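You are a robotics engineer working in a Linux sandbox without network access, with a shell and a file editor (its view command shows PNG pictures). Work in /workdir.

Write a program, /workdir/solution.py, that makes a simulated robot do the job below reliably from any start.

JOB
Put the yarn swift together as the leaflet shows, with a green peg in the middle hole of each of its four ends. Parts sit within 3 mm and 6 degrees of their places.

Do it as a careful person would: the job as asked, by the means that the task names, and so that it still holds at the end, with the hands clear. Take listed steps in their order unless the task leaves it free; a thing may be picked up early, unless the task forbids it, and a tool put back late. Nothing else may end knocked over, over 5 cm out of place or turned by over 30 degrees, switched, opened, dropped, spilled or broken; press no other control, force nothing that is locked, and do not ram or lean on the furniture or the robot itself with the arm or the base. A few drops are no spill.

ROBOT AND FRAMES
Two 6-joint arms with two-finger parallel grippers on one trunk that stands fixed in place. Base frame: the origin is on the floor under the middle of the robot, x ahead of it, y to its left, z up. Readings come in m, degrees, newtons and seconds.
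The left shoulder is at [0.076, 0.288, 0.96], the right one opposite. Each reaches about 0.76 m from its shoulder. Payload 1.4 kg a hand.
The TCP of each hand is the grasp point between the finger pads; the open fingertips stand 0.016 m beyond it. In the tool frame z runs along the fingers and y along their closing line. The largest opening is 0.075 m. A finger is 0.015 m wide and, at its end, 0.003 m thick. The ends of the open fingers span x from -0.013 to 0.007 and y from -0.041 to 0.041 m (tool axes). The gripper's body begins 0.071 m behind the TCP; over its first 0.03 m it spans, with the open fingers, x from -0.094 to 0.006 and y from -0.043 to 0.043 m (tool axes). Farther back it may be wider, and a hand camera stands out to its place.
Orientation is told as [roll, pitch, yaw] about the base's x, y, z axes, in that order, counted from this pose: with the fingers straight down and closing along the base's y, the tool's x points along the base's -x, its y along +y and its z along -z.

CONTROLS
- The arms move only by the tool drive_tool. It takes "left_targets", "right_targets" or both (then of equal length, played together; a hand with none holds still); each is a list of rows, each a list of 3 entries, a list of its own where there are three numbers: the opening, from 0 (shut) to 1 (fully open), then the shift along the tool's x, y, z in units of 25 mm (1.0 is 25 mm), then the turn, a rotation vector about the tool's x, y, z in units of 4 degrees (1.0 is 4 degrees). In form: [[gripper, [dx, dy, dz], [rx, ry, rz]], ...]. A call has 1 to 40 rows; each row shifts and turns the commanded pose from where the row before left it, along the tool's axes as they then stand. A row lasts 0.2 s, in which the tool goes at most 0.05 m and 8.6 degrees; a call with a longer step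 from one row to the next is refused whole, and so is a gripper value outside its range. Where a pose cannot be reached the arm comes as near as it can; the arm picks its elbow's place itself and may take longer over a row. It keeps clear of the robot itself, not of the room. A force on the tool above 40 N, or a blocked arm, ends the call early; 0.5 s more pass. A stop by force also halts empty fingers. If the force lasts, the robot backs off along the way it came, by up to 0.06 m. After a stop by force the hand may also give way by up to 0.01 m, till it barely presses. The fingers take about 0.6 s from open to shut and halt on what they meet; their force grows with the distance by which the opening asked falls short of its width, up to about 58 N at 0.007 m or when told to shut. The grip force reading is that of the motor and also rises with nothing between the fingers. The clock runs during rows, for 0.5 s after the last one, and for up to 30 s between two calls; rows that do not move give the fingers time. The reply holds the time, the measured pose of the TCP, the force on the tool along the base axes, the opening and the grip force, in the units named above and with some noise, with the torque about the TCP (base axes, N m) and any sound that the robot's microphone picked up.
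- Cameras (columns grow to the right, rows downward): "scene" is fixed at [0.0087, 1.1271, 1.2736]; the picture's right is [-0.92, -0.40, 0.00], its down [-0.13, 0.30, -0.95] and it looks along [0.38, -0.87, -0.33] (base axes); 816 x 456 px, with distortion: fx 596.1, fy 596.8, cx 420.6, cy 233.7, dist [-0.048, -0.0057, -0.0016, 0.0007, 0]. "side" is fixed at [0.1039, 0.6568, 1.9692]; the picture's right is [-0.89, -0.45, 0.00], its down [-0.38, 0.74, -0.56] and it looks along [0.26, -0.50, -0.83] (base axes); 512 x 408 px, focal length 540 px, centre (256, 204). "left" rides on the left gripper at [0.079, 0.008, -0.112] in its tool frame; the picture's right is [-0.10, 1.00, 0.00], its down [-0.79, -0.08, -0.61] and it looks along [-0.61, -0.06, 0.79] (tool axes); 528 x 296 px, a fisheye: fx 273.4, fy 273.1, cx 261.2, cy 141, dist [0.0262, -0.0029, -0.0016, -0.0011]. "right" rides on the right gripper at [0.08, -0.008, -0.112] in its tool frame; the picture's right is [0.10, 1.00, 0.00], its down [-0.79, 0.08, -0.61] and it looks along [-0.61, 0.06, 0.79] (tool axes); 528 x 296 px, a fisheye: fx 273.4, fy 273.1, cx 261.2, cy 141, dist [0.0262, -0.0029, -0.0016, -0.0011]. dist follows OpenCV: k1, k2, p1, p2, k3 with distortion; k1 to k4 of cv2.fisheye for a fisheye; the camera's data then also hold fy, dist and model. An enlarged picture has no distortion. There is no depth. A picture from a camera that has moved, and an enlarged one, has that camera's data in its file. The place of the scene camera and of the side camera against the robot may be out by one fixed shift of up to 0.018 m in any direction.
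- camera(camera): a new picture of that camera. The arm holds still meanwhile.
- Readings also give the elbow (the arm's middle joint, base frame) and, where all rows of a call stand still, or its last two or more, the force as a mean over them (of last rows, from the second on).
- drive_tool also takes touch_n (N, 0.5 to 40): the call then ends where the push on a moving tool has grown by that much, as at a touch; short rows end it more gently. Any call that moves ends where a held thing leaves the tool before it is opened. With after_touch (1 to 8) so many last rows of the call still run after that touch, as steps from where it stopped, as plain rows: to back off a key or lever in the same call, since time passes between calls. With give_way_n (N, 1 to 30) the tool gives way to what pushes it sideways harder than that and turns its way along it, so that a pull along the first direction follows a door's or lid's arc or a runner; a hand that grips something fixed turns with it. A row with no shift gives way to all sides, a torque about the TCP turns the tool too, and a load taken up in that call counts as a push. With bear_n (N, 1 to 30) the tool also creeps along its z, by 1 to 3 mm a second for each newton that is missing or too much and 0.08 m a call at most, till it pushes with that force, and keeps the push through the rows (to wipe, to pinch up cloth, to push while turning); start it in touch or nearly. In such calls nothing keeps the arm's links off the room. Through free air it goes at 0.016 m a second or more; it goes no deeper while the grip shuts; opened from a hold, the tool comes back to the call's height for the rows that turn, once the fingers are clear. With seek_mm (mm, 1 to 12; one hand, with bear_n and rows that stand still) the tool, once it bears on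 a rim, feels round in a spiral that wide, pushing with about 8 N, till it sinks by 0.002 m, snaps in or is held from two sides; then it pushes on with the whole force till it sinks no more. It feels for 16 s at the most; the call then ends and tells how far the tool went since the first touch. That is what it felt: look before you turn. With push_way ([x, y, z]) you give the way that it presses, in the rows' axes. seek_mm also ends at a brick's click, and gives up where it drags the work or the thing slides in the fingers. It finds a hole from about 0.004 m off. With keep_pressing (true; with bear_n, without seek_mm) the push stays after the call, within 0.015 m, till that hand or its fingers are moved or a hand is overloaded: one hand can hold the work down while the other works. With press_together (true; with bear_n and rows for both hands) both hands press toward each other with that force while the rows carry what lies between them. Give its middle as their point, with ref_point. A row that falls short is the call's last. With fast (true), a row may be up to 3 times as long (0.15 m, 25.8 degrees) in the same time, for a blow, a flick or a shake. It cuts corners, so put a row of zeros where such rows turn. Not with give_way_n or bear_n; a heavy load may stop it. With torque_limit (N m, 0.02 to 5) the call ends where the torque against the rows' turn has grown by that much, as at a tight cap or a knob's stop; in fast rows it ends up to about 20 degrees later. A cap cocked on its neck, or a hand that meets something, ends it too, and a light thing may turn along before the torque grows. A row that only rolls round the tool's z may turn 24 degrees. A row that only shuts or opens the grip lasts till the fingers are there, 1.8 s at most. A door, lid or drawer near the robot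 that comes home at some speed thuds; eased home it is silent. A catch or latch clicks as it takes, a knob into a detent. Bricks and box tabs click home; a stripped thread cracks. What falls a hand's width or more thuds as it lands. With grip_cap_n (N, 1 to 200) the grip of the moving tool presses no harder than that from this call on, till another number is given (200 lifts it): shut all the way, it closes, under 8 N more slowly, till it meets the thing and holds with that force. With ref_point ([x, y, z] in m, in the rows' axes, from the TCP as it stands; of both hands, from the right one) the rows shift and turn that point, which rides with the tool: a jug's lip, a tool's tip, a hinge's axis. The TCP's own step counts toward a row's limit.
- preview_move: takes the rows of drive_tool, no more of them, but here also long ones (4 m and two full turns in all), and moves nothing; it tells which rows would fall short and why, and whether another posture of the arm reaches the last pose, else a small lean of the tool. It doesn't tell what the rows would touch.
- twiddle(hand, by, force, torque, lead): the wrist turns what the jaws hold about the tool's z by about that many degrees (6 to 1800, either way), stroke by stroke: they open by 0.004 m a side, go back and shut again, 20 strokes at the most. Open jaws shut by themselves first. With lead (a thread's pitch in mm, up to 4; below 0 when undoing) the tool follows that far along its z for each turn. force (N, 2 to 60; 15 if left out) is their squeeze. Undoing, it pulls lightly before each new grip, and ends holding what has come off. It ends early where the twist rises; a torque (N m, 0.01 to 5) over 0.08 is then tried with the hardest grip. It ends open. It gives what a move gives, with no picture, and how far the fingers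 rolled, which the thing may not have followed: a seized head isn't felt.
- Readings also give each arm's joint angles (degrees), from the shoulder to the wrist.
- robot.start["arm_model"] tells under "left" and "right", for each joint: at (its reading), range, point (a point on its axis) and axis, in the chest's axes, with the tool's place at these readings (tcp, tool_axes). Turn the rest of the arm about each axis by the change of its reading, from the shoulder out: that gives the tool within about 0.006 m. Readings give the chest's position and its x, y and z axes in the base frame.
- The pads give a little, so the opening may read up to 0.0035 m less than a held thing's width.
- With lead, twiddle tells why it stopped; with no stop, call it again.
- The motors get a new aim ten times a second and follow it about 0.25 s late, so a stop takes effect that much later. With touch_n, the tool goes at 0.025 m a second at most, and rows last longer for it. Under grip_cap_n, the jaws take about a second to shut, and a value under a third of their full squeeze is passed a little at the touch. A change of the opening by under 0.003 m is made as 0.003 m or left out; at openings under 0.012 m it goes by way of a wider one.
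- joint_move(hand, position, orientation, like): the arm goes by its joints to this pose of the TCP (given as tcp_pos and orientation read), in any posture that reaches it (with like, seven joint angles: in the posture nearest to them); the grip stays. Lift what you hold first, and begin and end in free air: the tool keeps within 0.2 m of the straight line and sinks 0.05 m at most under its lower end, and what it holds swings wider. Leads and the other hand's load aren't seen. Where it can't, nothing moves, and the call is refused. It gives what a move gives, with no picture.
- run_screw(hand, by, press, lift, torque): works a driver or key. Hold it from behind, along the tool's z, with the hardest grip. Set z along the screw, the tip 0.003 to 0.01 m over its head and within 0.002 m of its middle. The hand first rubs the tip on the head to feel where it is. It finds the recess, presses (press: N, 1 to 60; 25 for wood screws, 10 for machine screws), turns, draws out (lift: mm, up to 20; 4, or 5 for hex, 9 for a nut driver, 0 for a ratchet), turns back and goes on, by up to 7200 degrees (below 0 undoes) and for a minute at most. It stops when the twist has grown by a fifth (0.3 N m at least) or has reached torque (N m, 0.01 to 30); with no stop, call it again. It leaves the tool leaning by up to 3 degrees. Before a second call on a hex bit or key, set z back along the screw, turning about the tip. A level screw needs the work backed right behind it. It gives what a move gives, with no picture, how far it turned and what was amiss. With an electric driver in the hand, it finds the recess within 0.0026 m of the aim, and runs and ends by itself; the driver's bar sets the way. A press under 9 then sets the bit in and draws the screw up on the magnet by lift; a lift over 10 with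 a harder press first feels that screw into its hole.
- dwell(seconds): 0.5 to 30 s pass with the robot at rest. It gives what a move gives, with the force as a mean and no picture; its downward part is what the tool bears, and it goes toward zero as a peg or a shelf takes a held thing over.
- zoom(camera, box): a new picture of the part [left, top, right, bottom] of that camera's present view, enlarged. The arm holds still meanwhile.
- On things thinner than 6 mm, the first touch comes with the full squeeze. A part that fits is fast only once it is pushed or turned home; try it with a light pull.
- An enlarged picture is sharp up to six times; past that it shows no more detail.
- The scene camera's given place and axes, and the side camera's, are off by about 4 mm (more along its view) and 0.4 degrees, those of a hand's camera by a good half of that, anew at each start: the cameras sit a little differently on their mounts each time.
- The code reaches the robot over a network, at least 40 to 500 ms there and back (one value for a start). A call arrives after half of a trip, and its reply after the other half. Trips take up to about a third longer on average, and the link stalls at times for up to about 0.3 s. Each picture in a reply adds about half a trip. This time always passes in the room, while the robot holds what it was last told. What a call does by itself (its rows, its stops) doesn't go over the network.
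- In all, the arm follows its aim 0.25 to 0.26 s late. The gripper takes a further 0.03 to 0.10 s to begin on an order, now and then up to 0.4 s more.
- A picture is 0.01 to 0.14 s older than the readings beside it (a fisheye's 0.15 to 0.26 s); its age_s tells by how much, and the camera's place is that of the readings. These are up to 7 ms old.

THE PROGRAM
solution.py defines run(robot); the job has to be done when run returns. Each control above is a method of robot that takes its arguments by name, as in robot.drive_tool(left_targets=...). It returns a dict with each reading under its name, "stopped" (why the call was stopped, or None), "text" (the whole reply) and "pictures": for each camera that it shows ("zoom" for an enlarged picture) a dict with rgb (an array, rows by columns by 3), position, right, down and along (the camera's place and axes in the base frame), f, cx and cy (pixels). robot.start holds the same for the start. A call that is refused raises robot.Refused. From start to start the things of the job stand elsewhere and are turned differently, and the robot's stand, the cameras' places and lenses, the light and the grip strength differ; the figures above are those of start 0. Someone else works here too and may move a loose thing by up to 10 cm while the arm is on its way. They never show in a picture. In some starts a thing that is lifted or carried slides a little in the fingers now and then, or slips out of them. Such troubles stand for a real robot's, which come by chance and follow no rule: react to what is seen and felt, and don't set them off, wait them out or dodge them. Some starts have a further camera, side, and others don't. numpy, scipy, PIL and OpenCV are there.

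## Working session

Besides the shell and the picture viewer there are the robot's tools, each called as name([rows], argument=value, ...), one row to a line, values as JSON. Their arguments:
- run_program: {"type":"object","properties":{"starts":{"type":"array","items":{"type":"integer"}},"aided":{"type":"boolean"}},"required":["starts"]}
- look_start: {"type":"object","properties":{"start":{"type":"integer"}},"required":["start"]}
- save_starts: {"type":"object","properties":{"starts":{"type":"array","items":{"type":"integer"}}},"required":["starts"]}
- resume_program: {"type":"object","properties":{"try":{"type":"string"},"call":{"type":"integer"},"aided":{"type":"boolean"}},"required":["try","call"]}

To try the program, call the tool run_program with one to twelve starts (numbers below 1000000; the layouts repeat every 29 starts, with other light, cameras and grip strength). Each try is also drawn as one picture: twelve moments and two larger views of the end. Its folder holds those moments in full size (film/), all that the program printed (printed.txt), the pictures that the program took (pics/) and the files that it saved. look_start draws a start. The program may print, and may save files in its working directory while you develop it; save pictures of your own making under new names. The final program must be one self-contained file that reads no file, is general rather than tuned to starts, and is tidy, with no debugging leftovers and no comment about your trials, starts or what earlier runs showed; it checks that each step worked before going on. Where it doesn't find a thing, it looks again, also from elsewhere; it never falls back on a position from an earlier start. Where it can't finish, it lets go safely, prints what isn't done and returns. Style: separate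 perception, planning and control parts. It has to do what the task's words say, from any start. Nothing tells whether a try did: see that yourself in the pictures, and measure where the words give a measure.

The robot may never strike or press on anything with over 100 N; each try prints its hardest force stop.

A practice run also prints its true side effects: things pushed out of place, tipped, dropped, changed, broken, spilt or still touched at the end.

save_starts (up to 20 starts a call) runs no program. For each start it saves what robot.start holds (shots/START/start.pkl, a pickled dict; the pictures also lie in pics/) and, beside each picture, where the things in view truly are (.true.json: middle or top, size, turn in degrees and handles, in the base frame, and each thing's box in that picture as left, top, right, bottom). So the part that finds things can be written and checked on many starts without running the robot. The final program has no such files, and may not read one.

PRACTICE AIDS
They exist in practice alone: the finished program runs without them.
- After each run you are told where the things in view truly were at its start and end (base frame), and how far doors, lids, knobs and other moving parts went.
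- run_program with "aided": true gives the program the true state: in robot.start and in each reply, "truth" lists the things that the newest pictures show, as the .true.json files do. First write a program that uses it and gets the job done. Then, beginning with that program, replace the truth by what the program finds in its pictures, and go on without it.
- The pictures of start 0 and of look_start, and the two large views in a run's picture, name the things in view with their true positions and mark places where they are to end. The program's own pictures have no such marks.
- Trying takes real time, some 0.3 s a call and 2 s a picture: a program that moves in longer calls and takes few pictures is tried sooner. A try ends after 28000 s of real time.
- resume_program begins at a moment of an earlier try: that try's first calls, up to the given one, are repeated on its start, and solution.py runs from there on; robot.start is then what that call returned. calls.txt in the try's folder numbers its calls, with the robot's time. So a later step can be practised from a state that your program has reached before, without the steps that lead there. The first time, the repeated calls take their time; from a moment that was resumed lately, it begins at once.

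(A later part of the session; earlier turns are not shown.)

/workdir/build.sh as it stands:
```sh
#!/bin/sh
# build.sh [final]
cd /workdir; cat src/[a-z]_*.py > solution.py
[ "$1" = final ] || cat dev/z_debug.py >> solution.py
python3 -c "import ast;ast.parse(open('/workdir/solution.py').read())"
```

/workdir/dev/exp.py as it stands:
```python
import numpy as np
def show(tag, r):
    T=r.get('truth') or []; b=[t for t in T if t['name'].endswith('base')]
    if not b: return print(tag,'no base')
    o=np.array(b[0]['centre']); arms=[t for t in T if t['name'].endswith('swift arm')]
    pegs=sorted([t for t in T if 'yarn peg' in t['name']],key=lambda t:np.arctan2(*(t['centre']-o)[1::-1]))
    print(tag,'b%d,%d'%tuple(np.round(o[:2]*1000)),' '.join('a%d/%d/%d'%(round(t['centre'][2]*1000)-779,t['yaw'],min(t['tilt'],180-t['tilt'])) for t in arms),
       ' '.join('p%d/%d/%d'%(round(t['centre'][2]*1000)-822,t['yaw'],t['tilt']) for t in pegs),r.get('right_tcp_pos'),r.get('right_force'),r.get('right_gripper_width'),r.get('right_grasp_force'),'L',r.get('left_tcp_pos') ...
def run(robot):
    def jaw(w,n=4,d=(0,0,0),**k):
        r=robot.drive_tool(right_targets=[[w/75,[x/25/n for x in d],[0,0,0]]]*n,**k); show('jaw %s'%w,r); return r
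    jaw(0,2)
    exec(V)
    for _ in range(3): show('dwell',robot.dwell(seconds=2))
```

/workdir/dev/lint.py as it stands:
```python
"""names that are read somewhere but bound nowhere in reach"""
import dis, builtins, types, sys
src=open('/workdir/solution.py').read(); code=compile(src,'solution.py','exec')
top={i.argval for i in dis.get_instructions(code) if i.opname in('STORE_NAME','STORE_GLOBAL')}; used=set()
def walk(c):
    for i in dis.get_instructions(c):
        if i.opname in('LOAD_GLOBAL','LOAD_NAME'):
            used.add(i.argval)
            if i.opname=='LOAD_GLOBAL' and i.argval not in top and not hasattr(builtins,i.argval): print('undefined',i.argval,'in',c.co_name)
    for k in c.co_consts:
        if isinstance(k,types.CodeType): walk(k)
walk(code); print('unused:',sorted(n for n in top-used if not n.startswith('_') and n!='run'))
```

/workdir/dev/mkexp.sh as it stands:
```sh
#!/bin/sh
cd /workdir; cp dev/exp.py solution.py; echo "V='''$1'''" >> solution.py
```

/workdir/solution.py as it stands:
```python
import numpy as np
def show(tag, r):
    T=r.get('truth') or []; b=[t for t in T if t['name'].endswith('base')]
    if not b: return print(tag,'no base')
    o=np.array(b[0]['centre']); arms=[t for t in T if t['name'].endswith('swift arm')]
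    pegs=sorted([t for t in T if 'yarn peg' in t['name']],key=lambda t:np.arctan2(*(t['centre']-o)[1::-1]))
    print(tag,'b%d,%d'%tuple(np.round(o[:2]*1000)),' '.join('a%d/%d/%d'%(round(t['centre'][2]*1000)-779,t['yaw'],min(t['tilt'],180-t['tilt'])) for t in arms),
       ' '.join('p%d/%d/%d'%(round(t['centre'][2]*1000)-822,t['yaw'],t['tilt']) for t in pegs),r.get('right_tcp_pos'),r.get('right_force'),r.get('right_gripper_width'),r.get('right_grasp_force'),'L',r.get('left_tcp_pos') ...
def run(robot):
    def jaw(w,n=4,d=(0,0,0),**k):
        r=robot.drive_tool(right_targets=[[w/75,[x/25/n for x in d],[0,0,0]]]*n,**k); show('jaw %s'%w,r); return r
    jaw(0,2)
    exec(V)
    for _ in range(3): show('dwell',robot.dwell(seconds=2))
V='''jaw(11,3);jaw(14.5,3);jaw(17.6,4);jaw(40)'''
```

```bash
cd /workdir; sed -n 400,770p src/e_job.py
```

```text
        """
        scene, load, last = self.scene, self.load, np.inf
        for count in range(10):
            seen = [name for name in self.look() if scene.things[name].doubt[4, 4] < np.radians(0.65)**2]
            slopes = {name: slope for name, slope in scene.slopes().items() if name in seen}
            tilt, lift = sum((slopes[name] - load.slopes[name] for name in slopes), 0 * UP), self.lift_of(step)
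            unmoved = np.linalg.norm(tilt - last) < np.radians(0.08)
            if unmoved and lift > 0.0006 and np.linalg.norm(tilt) < np.radians(0.45):
                load.slopes.update(slopes)      # arms that do not follow the hand are at rest
                tilt = 0 * UP
            last = tilt
            lift = np.clip(lift, 0.0, 0.01 if count < 6 else 0.0009)    # in the end, a peg that binds may stay high
            if np.linalg.norm(tilt) < np.radians(0.16 + 0.02 * count) and lift < 0.0018 + 0.0001 * count:
                return
            levelled = swayed(scene.things["disc"].place, np.r_[0, 0, 0, np.cross(UP, tilt)]) @ self.hand.pose
            self.hand.nudge(raised(levelled, 0.0009 - lift), pace=0.002)

    def dismiss_helper(self):
        """Has the other hand level the arm that it holds, let go and wait aside."""
        if not self.helper:
            return
        worker, load = self.hand, self.load
        (self.hand, self.load, handle), self.helper = self.helper, None
        self.scene.other_hand = [Item(HAND, worker.pose)]
        try:
            if self.load:
                self.ease_off(handle)
                self.leave_in_place(handle)
            else:
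                self.hand.move(raised(self.hand.pose, 0.07), pace=0.012)
            self.park()
        finally:
            self.hand, self.load, self.scene.other_hand = worker, load, []

    def prepare(self, step):
        """Plans anew for the held part, since the swift may have been moved; returns whether it is still held.

        It has the arm steadied where that can be done, and sets the part down if this grip will no longer do.
        """
        name, load, scene, seats = step.name, self.load, self.scene, self.seats(step)
        takes = [replace(load.plan, cost=0.0)]
        plans = self.steadied(step, takes)
        if plans:
            load.plan = plans[0]
            self.steady(step, *plans[1:])
            return True
        plan = plan_transfer(takes, seats, scene.besides(name))
        awkward = not plan or plan.cost > CLASH
        relay = awkward and name not in PEGS and plan_relay(self.arms, scene, name, takes, seats)
        if relay:
            load.plan = relay[1]
            self.set_down(relay[0])
            return False
        if not plan:
            raise Unfinished(f"the {name}'s place is out of reach")
        load.plan = plan
        return True

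    def approach(self, step):
        """Brings the held part near its seat, to where the camera has a free view of the pin or hole."""
        load, scene = self.load, self.scene
        shape = scene.things[step.name].shape
        if step.name in PEGS:
            if not self.helper and set(PEGS) & set(scene.built):
                self.search_swift()
            self.carry_over(step)
            self.hand.nudge(self.tool_at(self.level_seat(step), step.gate + 0.025), pace=0.02)
            return self.measure(step, close=False)
        poses = [self.tool_at(self.seat(step), step.gate + 0.025) @ shift(y=aside)
                 for aside in ((0.04, -0.04) if step.gate else (0.0,))]
        self.travel(max(poses, key=lambda pose: min(self.hand.arm.margin(pose), 1000 * nearest_gap(
            carry(pose @ load.pose, shape.edges["point"]), scene.besides(step.name, *BOARDS, *scene.built)))))
        return self.measure(step)

    def hover(self, step, aim, misfit):
        """Brings the held part to rest just over its gate, with its leading end at the aim."""
        for count in range(20):
            height = misfit.height - step.gate
            off = np.linalg.norm(misfit.miss - aim)
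            if 0.0015 < height < 0.007 and off < 0.0006 + 0.0001 * count and max(misfit.lean, misfit.twist) < 1.5:
                return
            goal = max(0.0045, 0.25 * height, min(0.012, 0.5 * off))
            self.hand.nudge(shift(*aim) @ self.tool_at(self.level_seat(step), step.gate + goal), pace=0.013)
            misfit = self.measure(step)
        raise Mishap(f"the hand did not come to rest over the {step.name}'s place")

    def dive(self, step, aim):
        """Lowers the hovering part and coaxes it down the bevel; returns how it stands then."""
        push, goal, touching, stalled, last = aim, -0.004, False, 0, np.inf
        for _ in range(8):
            target = shift(*push) @ self.tool_at(self.seat(step), step.gate + goal)
            self.hand.nudge(target, pace=0.015, touching=touching)
            if stalled:
                self.hand.stir(0.001 + 0.0015 * stalled)
            misfit = self.measure(step)
            height, off = misfit.height - step.gate, misfit.miss - aim
            touching, on_flat = height < 0.0012, height > -0.0005
            stalled, last = (stalled + 1) * (touching and height > last - 0.0003), height
            if height < -0.0055 or on_flat and (stalled or np.linalg.norm(off) > 0.002) or stalled > 2:
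                break
            push, goal = (push - off, height - 0.005) if touching else (aim, -0.004)
        return misfit

    def thread(self, step, misfit):
        """Gets the held part started on the pin."""
        aim = np.zeros(2)
        for _ in range(10):
            self.hover(step, aim, misfit)
            misfit = self.dive(step, aim)
            height, off = misfit.height - step.gate, np.linalg.norm(misfit.miss)
            if height < -0.0055:
                return
            if -0.0005 < height < 0.0012:   # on the flat, so it is farther off than the bevel is wide
                aim = 0.7 * aim - 0.6 * unit(misfit.miss) * max(0.0, PIN_BEVEL + 0.0005 - off)
            self.hand.nudge(raised(self.hand.pose, 0.009 - min(height, 0.0)), touching=height < 0.0012)
            misfit = self.measure(step)
        raise Unfinished(f"the {step.name} would not go in")

    def sink(self, step):
        """Lowers the held part the rest of the way and presses it home."""
        height = Misfit.of(self.scene.things[step.name], self.seat(step)).height
        for _ in range(8):
            self.hand.nudge(self.tool_at(self.seat(step), max(height - 0.022, -0.003)), touching=True)
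            if height < 0.019:
                self.hand.press(self.seat(step)[:3, 3], 3.5)
            height = self.measure(step).height
            if height < 0.002:
                return

    def dip(self, step):
        """How much lower the seat is than it would be with the arms level."""
        return (self.level_seat(step) - self.seat(step))[2, 3]

    def sound_out(self, step, touches):
        """Lifts a peg that seemed to bear on its arm at these gaps and dips, and learns from how the arm answers.

        If it did bear, it met the arm at a gap of nothing, so it is nearer or farther than it looks.
        Returns the step with its seat shifted to make up for that, and the dip of the untouched arm.
        """
        (gap, dip), felt = np.median(touches, axis=0), self.hand.bears_down
        self.hand.move(raised(self.hand.pose, 0.007 + max(0.0, -gap)), pace=0.003)
        self.measure(step)
        seat, droop = self.seat(step), max(0.0, self.dip(step))
        if felt or dip - droop > 0.0005:
            sight = seat[:3, 3] - self.hand.eye
            step = replace(step, place=step.place @ inverse(seat) @ shift(*sight * min(gap, 0.005) / sight[2]) @ seat)
        return step, droop

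    def plug_in(self, step):
        """Lowers a peg into its hole by small steps, and turns the arms square with it if they are free.

        A tenon that misses or binds tips the arm instead of sliding in. It is wiggled, and pressed once it is
        well in; the arm has to be level again before the fingers open.
        """
        stalls, presses, droop, touches, dips = 0, 0, 0.0, [], []
        for count in range(80):
            if len(touches) >= 5:
                (step, droop), stalls, touches = self.sound_out(step, touches), 0, []
            misfit, free = self.measure(step), not self.helper
            dips.append(self.dip(step))
            gap, tipped, askew = misfit.height - step.gate, dips[-1] - droop, self.scene.spin * free
            above, inside, home = misfit.height - tipped, gap < -0.005, misfit.height < 0.0022 + 0.0002 * presses
            sunk = (dips[-1] - np.median(dips)) * (free and misfit.height < 0.001)  # under the peg's shoulder
            if home and sunk < 0.0004 and tipped < 0.0007 and (tipped > -0.0012 or not free) and abs(askew) < 1.5:
                return
            stalls = (stalls + 1) * ((tipped > 0.0009 or self.hand.bears_down) and not home)
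            if stalls and not inside and gap < 0.009:
                touches += [(gap, dips[-1])] * (3 if self.hand.bears_down else 1)
            if inside and stalls > 1:
                self.hand.press(self.seat(step)[:3, 3], min(3.5 + 1.5 * presses, 8.0))
                stalls, presses = 0, presses + 1
                continue
            lined_up = np.linalg.norm(misfit.miss) < (0.0007 + 0.00002 * count if gap > 0.0005 else 0.0015)
            if gap > 0.0035 or gap > -0.0004 and not (lined_up and misfit.lean < 2):
                goal = step.gate + max(0.002, 0.25 * gap)
            elif stalls:
                goal = above if tipped < 0.002 else misfit.height - 0.0008
            elif gap > -0.002:
                goal = min(above, step.gate) - 0.0011
            elif home:
                goal = max(0.001, misfit.height - 0.0003, (above + sunk + 0.0005) * (sunk > 0))
            else:
                goal = max(0.001, above - 0.003)
            seat = self.level_seat(step, -np.clip(askew, -5, 5) * inside)
            wiggle = (-1)**stalls * min(0.0005 * max(stalls - 1, 0), 0.002) * unit((seat[:3, 3] - self.hand.eye)[:2])
            aside = misfit.miss if inside else wiggle   # once it is in, what is left of the miss is an error of sight
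            self.hand.nudge(self.tool_at(shift(*aside) @ seat, goal - droop), pace=0.013 if gap > 0.0035 else 0.003)
        raise Mishap(f"the {step.name} would not go in")

    def deliver(self, step):
        """Fits the held part, lets go of it and checks that it sits."""
        name, started = step.name, self.is_started(step)
        if not step.gate:
            return self.set_down(self.seat(step))
        if not started and not self.prepare(step):
            return
        misfit = None if started else self.approach(step)
        try:
            if name in PEGS:
                self.plug_in(step)
            else:
                if misfit:
                    self.thread(step, misfit)
                self.sink(step)
        except Mishap:
            if not self.is_started(step):   # once it is in, pulling it out again could upset the swift
                raise
        self.leave_in_place(step)
        self.dismiss_helper()
        spin, seen = self.scene.spin, self.look(unsure=[name])
        self.inspect([step], seen if abs(self.scene.spin - spin) < 1.5 else set())  # arms that turn are not at rest

    def is_started(self, step):
        """Whether the part is on the pin or in its hole."""
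        misfit = Misfit.of(self.scene.things[step.name], self.seat(step))
        return step.name in self.scene.built or (-0.004 < misfit.height < step.gate - 0.004
                                                 and np.linalg.norm(misfit.miss) < 0.005)

    def sits(self, step):
        item, seat = self.scene.things[step.name], self.seat(step)
        misfit = Misfit.of(item, seat)
        if not step.gate:
            return abs(misfit.height) < 0.004 and np.linalg.norm(misfit.miss) < 0.01 and misfit.lean < 3
        off, sight = item.place - seat[:3, 3], unit(item.place - self.hand.eye)
        return np.linalg.norm(off - 0.5 * (off @ sight) * sight) < 0.0027 and misfit.lean < 4.5

    def inspect(self, steps, seen=frozenset()):
        """Looks at parts that should be in place, unless they were just seen there; strikes off those that are not."""
        scene, astray = self.scene, {}

        def unproven(steps, seen):
            shown = [step for step in steps if step.name in seen and seen & self.hosts(step) - {step.name}
                     and scene.things[step.name].seen > 60]
            astray.update({step.name: scene.things[step.name] for step in shown})
            return [step for step in steps if step not in shown or not self.sits(step)]

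        steps = unproven(steps, seen)
        if steps:
            self.hand.wait(3.0)
            for seen in itertools.islice(self.views_of_swift(unsure=[step.name for step in steps]), 3):
                steps = unproven(steps, seen)
                if not steps:
                    break
        for step in steps:
            self.lose(step.name, scene.things[step.name].place)
            if step.name in astray:
                scene.things[step.name] = astray[step.name]

    def recover(self):
        """After a mishap: gets the hands clear, and deals with a part that has left the fingers or shifted in them."""
        hand, load = self.hand, self.load
        if load and not self.holds():
            self.load = None
            self.lose(load.name, (hand.pose @ load.pose)[:3, 3])
            hand.set_opening(load.plan.grip.opening)
        hand.move(raised(hand.pose, max(0.0, TABLE + 0.16 - hand.pose[2, 3])), pace=0.012)
        self.dismiss_helper()
        if self.load and load.name not in self.look() and load.name not in PEGS:
            self.put_back()

    def perform(self, step):
        """Goes on with a part from however things stand, until it is in its place."""
        name, scene, shaken, swift_lost = step.name, self.scene, False, False
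        scene.snags = []
        for attempt in range(14):
            if attempt == 4:
                step = replace(step, handles=())    # steadying the arm may be what fails
            try:
                if shaken:
                    self.recover()
                    shaken = False
                if swift_lost:
                    if self.load and scene.things[name].shape.boxes:    # a bar in the hand would hide the swift
                        self.put_back()
                    self.search_swift()
                    self.inspect([handle for handle in step.handles if handle.name in scene.built])
                    swift_lost = False
                    if list(scene.built) == ["base"]:
                        self.set_base()
                if not self.load:
                    if name in self.missing():
                        self.search(name)
                    if name in scene.built or not step.gate and self.sits(step):
                        return
                    self.fetch(step)
                if self.load:
                    self.deliver(step)
            except Mishap as mishap:
                print(f"Trying again: {mishap}.")
                shaken, swift_lost = True, swift_lost or isinstance(mishap, SwiftLost)
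        raise Unfinished(f"the {name} does not sit in its place")

    # ---- the leaflet's steps

    def peg_steps(self):
        """The pegs, nearest first, each with its hole."""
        scene = self.scene
        holes = [(shift(way * PEG_HOLE, 0, BAR_HEIGHT / 2), arm) for arm in ARMS for way in (-1, 1)]
        pegs = sorted(PEGS, key=lambda name: np.linalg.norm(scene.things[name].place - scene.swift[:3, 3]))
        order = plan_pegs(self.arms, scene, pegs, [scene.place_of(arm) @ place for place, arm in holes])
        steps = {k: Step(name, *holes[k], TENON_LENGTH) for name, k in zip(pegs, order)}
        for k, step in steps.items():
            step.handles = tuple(steps[k ^ other] for other in (1, 2, 3))
        return list(steps.values())

    def set_base(self):
        """Brings the lone base to where there is room to build, and both arms can reach."""
        scene, site = self.scene, plan_site(self.arms, self.scene)
        if site is not None:
            scene.swift, scene.built = site, {}
            self.perform(Step("base", np.eye(4), None, 0.0))
        base = scene.things["base"]
        scene.swift = level(*base.place[:2], TABLE + BAR_HEIGHT / 2, yaw_of(base.pose))
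        scene.built["base"] = np.eye(4)

    def is_askew(self):
        """Whether the arms should be turned back square, which is safest while no other peg is in to be shaken out."""
        return abs(self.scene.spin) > (2.0 if len(set(PEGS) & set(self.scene.built)) < 2 else 4.5)

    def build(self):
        scene = self.scene
        if not scene.built:
            for side in SIDES:
                self.use(side)
            self.survey(least=4)
            self.set_base()
        self.perform(Step("cross foot", turn("z", 90), None, PIN_TOP))
        self.perform(Step("disc", shift(z=DISC_SEAT), None, PIN_TOP - BAR_HEIGHT / 2))
        self.perform(Step("lower arm", shift(z=ARM_SEAT), None, PIN_TOP - ARM_SEAT + BAR_HEIGHT / 2))
        self.perform(Step("upper arm", turn("z", 90), "lower arm", PIN_TOP - ARM_SEAT))
        steps = self.peg_steps()
        for _ in range(6):
            for step in steps:
                self.perform(step)
                if self.is_askew():
                    scene.built.pop(step.name, None)
                    self.perform(step)
            self.inspect([step for step in steps if step.name in scene.built])
            if self.is_askew():
                scene.built.pop(steps[-1].name, None)
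            if all(name in scene.built for name in PEGS):
                return
        raise Unfinished("the pegs do not stay in their places")

    def undone(self):
        return [name for name in SHAPES if name not in (*BOARDS, *self.scene.built)]

    def withdraw(self):
        """Puts back whatever the hand still holds, and parks it."""
        if self.load:
            with contextlib.suppress(Mishap):
                self.put_back()
        self.dismiss_helper()
        self.park()


def run(robot):
    builder = Builder(robot)
    try:
        builder.build()
        print("The yarn swift is together.")
    except (Unfinished, Mishap, robot.Refused) as reason:
        print(f"Not finished: {reason}. Not in place: {', '.join(builder.undone()) or 'no part that it knows of'}.")
    try:
        builder.withdraw()
    except (Mishap, robot.Refused) as reason:
        print(f"The hands are not parked: {reason}.")
```

```bash
cd /workdir; cp -r src bak/src_23; ./build.sh final; python3 dev/lint.py; wc -l solution.py; grep -rIl -i "minutes left" --include=*.txt runs 2>/dev/null | head; ls runs | tail -5; ls runs/074_start54
```

```text
unused: []
2521 solution.py
072_start84
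072_start85
072_start86
073_start54
074_start54
calls.txt
film
film.png
pics
printed.txt
solution.py
```

```bash
cd /workdir; dev/mkexp.sh "jaw(17.6,4);jaw(40)"; tail -2 solution.py
```

```text
    for _ in range(3): show('dwell',robot.dwell(seconds=2))
V='''jaw(17.6,4);jaw(40)'''
```

resume_program(try="runs/072_start54", call=423, aided=true)

```text
start 54: the program ran to its end; ended at 684 s after 6 calls; force stops 0; side effects: swift peg is still touched; picture: runs/075_start54/film.png
truly, at the start (base frame, m): swift base middle [0.453, 0.009, 0.77], turned 94.0 degrees; dark cross foot middle [0.473, 0.238, 0.763], turned 5.0 degrees; bearing disc middle [0.628, -0.312, 0.75], turned -95.0 degrees; swift arm middle [0.466, 0.318, 0.763], turned 5.0 degrees; swift arm middle [0.459, 0.398, 0.763], turned 5.0 degrees; green yarn peg middle [0.357, -0.244, 0.798], turned -94.0 degrees; green yarn peg middle [0.349, -0.343, 0.798], turned -94.0 degrees; green yarn peg middle [0.456, -0.251, 0.798], turned -94.0 degrees; green yarn peg middle [0.449, -0.351, 0.798], turned -94.0 degrees; closet door middle [0.327, -0.716, 1.056], slid to 0.88 (shut 0.0, open 0.88); swift bar board middle [0.466, 0.318, 0.747], turned -85.0 degrees; swift peg board middle [0.452, -0.311, 0.752], turned -94.0 degrees
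truly, at the end (base frame, m): swift base middle [0.447, 0.012, 0.77], turned 100.0 degrees; dark cross foot middle [0.447, 0.012, 0.749], turned 10.0 degrees; bearing disc middle [0.447, 0.012, 0.764], turned -59.0 degrees; swift arm middle [0.448, 0.012, 0.78], turned -88.0 degrees; swift arm middle [0.447, 0.012, 0.781], turned 2.0 degrees; green yarn peg middle [0.339, 0.009, 0.816], turned -31.0 degrees; green yarn peg middle [0.45, -0.094, 0.824], turned 59.0 degrees; green yarn peg middle [0.445, 0.116, 0.824], turned -22.0 degrees; green yarn peg middle [0.509, 0.189, 0.748], turned 95.0 degrees; swift bar board middle [0.466, 0.318, 0.747], turned -85.0 degrees; swift peg board middle [0.451, -0.311, 0.752], turned -94.0 degrees; yarn swift leaflet middle [0.817, -0.113, 0.873], turned -91.0 degrees
truly, parts that move: closet door slides from 0 (shut) to 880 (open) mm: 880 at the start, 880 to 880 on the way, 880 at the end
jaw 0 b454,9 a0/-85/0 a0/5/0 p0/-107/0 p3/-57/2 p0/-12/0 p0/-14/0 [0.4655, -0.0998, 0.8399] [-1.2, 0.4, 0.9] 0.0146 51.3 L [0.4506, 0.0994, 0.8437]
jaw 17.6 b455,8 a1/-86/2 a3/4/6 p-7/-73/2 p4/-31/1 p14/-29/7 p0/-17/2 [0.4663, -0.0999, 0.8392] [0.1, 0.3, 0.3] 0.0176 0.2 L [0.4518, 0.0989, 0.844]
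jaw 40 b452,12 a0/-86/1 a2/4/4 p-3/-28/5 p4/-7/1 p9/-52/5 p1/-20/1 [0.4659, -0.1004, 0.8368] [-0.1, 0.0, 0.1] 0.0395 0.0 L [0.4506, 0.1, 0.8436]
dwell b450,9 a0/-89/1 a1/2/2 p1/-32/2 p-1/-13/2 p-7/-166/64 p2/-21/1 [0.4658, -0.1004, 0.8367] [0.1, 0.1, -1.3] 0.0395 0.1 L [0.4513, 0.0993, 0.8441]
dwell b454,11 a0/-86/0 a3/4/7 p3/-29/9 p0/38/2 p-74/95/90 p3/-22/1 [0.4658, -0.1004, 0.8367] [-0.7, 0.1, -0.4] 0.0395 0.1 L [0.4514, 0.0999, 0.8439]
dwell b449,11 a0/-88/0 a0/2/0 p0/-32/2 p0/58/0 p-74/95/90 p2/-23/1 [0.4658, -0.1004, 0.8366] [-0.1, -0.2, 0.5] 0.0395 0.0 L [0.4505, 0.0998, 0.8438]
```

```bash
cd /workdir; ./build.sh final; cat runs/073_start54/printed.txt; echo; cat runs/074_start54/printed.txt; tail -1 runs/074_start54/solution.py; cd dev; python3 rat.py 54 405 426 2>&1 | tail -40; cat rat.py
```

```text
jaw 0 b454,9 a0/-85/0 a0/5/0 p0/-107/0 p3/-57/2 p0/-12/0 p0/-14/0 [0.4654, -0.0999, 0.8399] [-0.6, -0.1, 0.5] 0.0146 51.8 L [0.4504, 0.0994, 0.8435]
jaw 40 b463,10 a0/-79/0 a0/12/1 p2/-94/2 p1/-68/3 p4/31/1 p1/-18/1 [0.4661, -0.0999, 0.839] [0.0, 0.4, 0.4] 0.0395 0.1 L [0.4495, 0.0984, 0.8438]
dwell b465,13 a1/-79/2 a2/11/3 p8/-46/5 p1/0/5 p-3/0/3 p2/-22/2 [0.4661, -0.0999, 0.8389] [-0.3, -0.1, 0.3] 0.0395 0.0 L [0.4509, 0.0992, 0.8439]
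dwell b469,15 a1/-76/2 a3/14/4 p3/6/6 p4/25/1 p4/27/5 p4/-13/1 [0.466, -0.0999, 0.8388] [0.0, 0.0, -1.1] 0.0395 0.1 L [0.4515, 0.0987, 0.8444]
dwell b455,19 a0/-81/1 a0/9/1 p1/65/2 p-1/17/4 p3/-11/1 p-74/97/90 [0.466, -0.0999, 0.8388] [-0.8, 0.0, -0.2] 0.0395 0.1 L [0.4509, 0.0988, 0.8441]

jaw 0 b454,9 a0/-85/0 a0/5/0 p0/-107/0 p3/-57/2 p0/-12/0 p0/-14/0 [0.4655, -0.0998, 0.8399] [-1.2, 0.4, 0.9] 0.0146 51.3 L [0.4506, 0.0994, 0.8437]
jaw 11 b454,9 a0/-85/0 a0/5/0 p0/-107/0 p3/-57/2 p0/-12/0 p0/-14/0 [0.4656, -0.0998, 0.8397] [0.3, 0.9, 1.3] 0.0148 27.6 L [0.4507, 0.0994, 0.8437]
jaw 14.5 b454,9 a0/-85/0 a0/5/0 p0/-107/0 p3/-57/2 p0/-12/0 p0/-14/0 [0.4655, -0.0995, 0.8397] [-1.8, 0.0, 0.5] 0.0146 51.7 L [0.4507, 0.0994, 0.8438]
jaw 17.6 b454,9 a0/-85/0 a0/5/0 p0/-107/0 p0/-54/0 p0/-12/0 p0/-14/0 [0.4654, -0.1, 0.8378] [-0.6, 0.0, 0.4] 0.0176 0.0 L [0.4507, 0.0994, 0.8438]
jaw 40 b454,9 a0/-85/0 a0/5/0 p0/-107/0 p0/-54/0 p0/-12/0 p0/-14/0 [0.4655, -0.1002, 0.8372] [-1.5, -0.7, 0.1] 0.0395 0.1 L [0.4507, 0.0994, 0.8438]
dwell b454,9 a0/-85/0 a0/5/0 p0/-107/0 p0/-54/0 p0/-12/0 p0/-14/0 [0.4655, -0.1002, 0.8372] [-1.5, -1.3, 0.7] 0.0395 0.1 L [0.4507, 0.0994, 0.8438]
dwell b454,9 a0/-85/0 a0/5/0 p0/-107/0 p0/-54/0 p0/-12/0 p0/-14/0 [0.4656, -0.1001, 0.8372] [-0.6, 0.2, 0.8] 0.0395 0.0 L [0.4507, 0.0995, 0.8437]
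dwell b454,9 a0/-85/0 a0/5/0 p0/-107/0 p0/-54/0 p0/-12/0 p0/-14/0 [0.4656, -0.1001, 0.8372] [-0.8, -0.2, 0.6] 0.0395 0.0 L [0.4507, 0.0995, 0.8437]
V='''jaw(11,3);jaw(14.5,3);jaw(17.6,4);jaw(40)'''
Traceback (most recent call last):
  File "/workdir/dev/rat.py", line 4, in <module>
    R=Run(folder_of(sys.argv[1])); tr={}
  File "/workdir/dev/relook.py", line 6, in __init__
    s.folder=folder; D=pickle.load(open(folder+'/rec.pkl','rb')); s.start,s.calls,s.looks=D['start'],D['calls'],D['looks']
                                   ~~~~^^^^^^^^^^^^^^^^^^^^^^^^
FileNotFoundError: [Errno 2] No such file or directory: '/workdir/runs/075_start54/rec.pkl'
"""rat.py START from to : compact view of the swift's true state per call, beside the trace"""
from relook import *
import re
R=Run(folder_of(sys.argv[1])); tr={}
pend=[]
for line in open(R.folder+'/trace.txt'):
    m=re.match(r'  #(\d+) ',line)
    if m:
        h=re.search(r' h-?\d.*',line); tr[int(m[1])]=(' '.join(pend),h[0][:60] if h else ''); pend=[]
    elif re.match(r' +(>|stir|press|jaw)|STEP|TAKE|SAID',line): pend.append(' '.join(line.split()[:3]).replace('> ',''))
for n in range(int(sys.argv[2]),min(int(sys.argv[3]),len(R.calls))+1):
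    c=R.calls[n-1]; T=R.truth(n)
    b=[t for t in T if t['name'].endswith('base')]
    if not b: continue
    b=b[0]; o=np.array(b['centre'])
    arms=[t for t in T if t['name'].endswith('swift arm')]
    pegs=[t for t in T if 'yarn peg' in t['name'] and np.linalg.norm((t['centre']-o)[:2])<0.2]
    pegs.sort(key=lambda t:np.arctan2(*(t['centre']-o)[1::-1]))
    F=c[2].get('left_force') if 'left_targets' in c[1] else c[2].get('right_force') if 'right_targets' in c[1] else None
    print(n,c[0][0],'%6s'%(c[2].get('time_s') or ''),'b%d,%d'%tuple(np.round(o[:2]*1000)),' '.join('a%d/%d/%d'%(round(t['centre'][2]*1000)-779,t['yaw'],min(t['tilt'],180-t['tilt'])) for t in arms),
       ' '.join('p%d/%d/%d'%(round(t['centre'][2]*1000)-822,t['yaw'],t['tilt']) for t in pegs), *tr.get(n,''))
```

```bash
cd /workdir; dev/mkexp.sh "jaw(0,3,grip_cap_n=15);jaw(0,3,grip_cap_n=6);jaw(0,3,grip_cap_n=2.5);jaw(0,4,grip_cap_n=1);jaw(17.6,4);jaw(40,grip_cap_n=200)"
```

```text
(no output)
```

resume_program(try="runs/072_start54", call=423, aided=true)

```text
start 54: the program ran to its end; ended at 690 s after 10 calls; force stops 0; side effects: swift peg is still touched; picture: runs/076_start54/film.png
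truly, at the start (base frame, m): swift base middle [0.453, 0.009, 0.77], turned 94.0 degrees; dark cross foot middle [0.473, 0.238, 0.763], turned 5.0 degrees; bearing disc middle [0.628, -0.312, 0.75], turned -95.0 degrees; swift arm middle [0.466, 0.318, 0.763], turned 5.0 degrees; swift arm middle [0.459, 0.398, 0.763], turned 5.0 degrees; green yarn peg middle [0.357, -0.244, 0.798], turned -94.0 degrees; green yarn peg middle [0.349, -0.343, 0.798], turned -94.0 degrees; green yarn peg middle [0.456, -0.251, 0.798], turned -94.0 degrees; green yarn peg middle [0.449, -0.351, 0.798], turned -94.0 degrees; closet door middle [0.327, -0.716, 1.056], slid to 0.88 (shut 0.0, open 0.88); swift bar board middle [0.466, 0.318, 0.747], turned -85.0 degrees; swift peg board middle [0.452, -0.311, 0.752], turned -94.0 degrees
truly, at the end (base frame, m): swift base middle [0.454, 0.009, 0.77], turned 95.0 degrees; dark cross foot middle [0.454, 0.009, 0.749], turned 5.0 degrees; bearing disc middle [0.454, 0.009, 0.764], turned -61.0 degrees; swift arm middle [0.454, 0.009, 0.779], turned -85.0 degrees; swift arm middle [0.454, 0.009, 0.779], turned 5.0 degrees; green yarn peg middle [0.35, 0.0, 0.822], turned -107.0 degrees; green yarn peg middle [0.463, -0.096, 0.822], turned -58.0 degrees; green yarn peg middle [0.446, 0.114, 0.822], turned -14.0 degrees; green yarn peg middle [0.559, 0.018, 0.822], turned -12.0 degrees; swift bar board middle [0.466, 0.318, 0.747], turned -85.0 degrees; swift peg board middle [0.451, -0.311, 0.752], turned -94.0 degrees; yarn swift leaflet middle [0.817, -0.113, 0.873], turned -91.0 degrees
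truly, parts that move: closet door slides from 0 (shut) to 880 (open) mm: 880 at the start, 880 to 880 on the way, 880 at the end
jaw 0 b454,9 a0/-85/0 a0/5/0 p0/-107/0 p3/-57/2 p0/-12/0 p0/-14/0 [0.4655, -0.0998, 0.8399] [-1.2, 0.4, 0.9] 0.0146 51.3 L [0.4506, 0.0994, 0.8437]
jaw 0 b454,9 a0/-85/0 a0/5/0 p0/-107/0 p3/-57/2 p0/-12/0 p0/-14/0 [0.4656, -0.0998, 0.8397] [0.3, 0.9, 1.2] 0.0151 18.2 L [0.4507, 0.0994, 0.8437]
jaw 0 b454,9 a0/-85/0 a0/5/0 p0/-107/0 p3/-57/2 p0/-12/0 p0/-14/0 [0.4656, -0.0995, 0.8395] [-1.8, 0.0, 0.4] 0.0154 6.8 L [0.4507, 0.0994, 0.8438]
jaw 0 b454,9 a0/-85/0 a0/5/0 p0/-107/0 p2/-57/2 p0/-12/0 p0/-14/0 [0.466, -0.0999, 0.838] [0.2, 0.5, 0.9] 0.0154 5.6 L [0.4507, 0.0994, 0.8438]
jaw 0 b454,9 a0/-85/0 a0/5/0 p0/-107/0 p0/-57/1 p0/-12/0 p0/-14/0 [0.4664, -0.0996, 0.837] [-0.4, -0.1, 0.2] 0.0154 5.5 L [0.4507, 0.0994, 0.8438]
jaw 17.6 b454,9 a0/-85/0 a0/5/0 p0/-107/0 p0/-58/0 p0/-12/0 p0/-14/0 [0.465, -0.0994, 0.8359] [1.4, 0.1, -0.4] 0.0165 0.0 L [0.4507, 0.0994, 0.8438]
jaw 40 b454,9 a0/-85/0 a0/5/0 p0/-107/0 p0/-58/0 p0/-12/0 p0/-14/0 [0.4655, -0.0999, 0.8358] [0.4, 0.1, -0.4] 0.0403 0.1 L [0.4507, 0.0994, 0.8438]
dwell b454,9 a0/-85/0 a0/5/0 p0/-107/0 p0/-58/0 p0/-12/0 p0/-14/0 [0.4655, -0.0999, 0.8358] [0.1, 0.2, -0.3] 0.0403 0.1 L [0.4507, 0.0994, 0.8438]
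dwell b454,9 a0/-85/0 a0/5/0 p0/-107/0 p0/-58/0 p0/-12/0 p0/-14/0 [0.4655, -0.0999, 0.8358] [-0.6, -0.2, 0.3] 0.0403 0.1 L [0.4507, 0.0994, 0.8438]
dwell b454,9 a0/-85/0 a0/5/0 p0/-107/0 p0/-58/0 p0/-12/0 p0/-14/0 [0.4655, -0.0999, 0.8358] [-0.2, -0.2, -0.1] 0.0403 0.0 L [0.4507, 0.0994, 0.8438]
```

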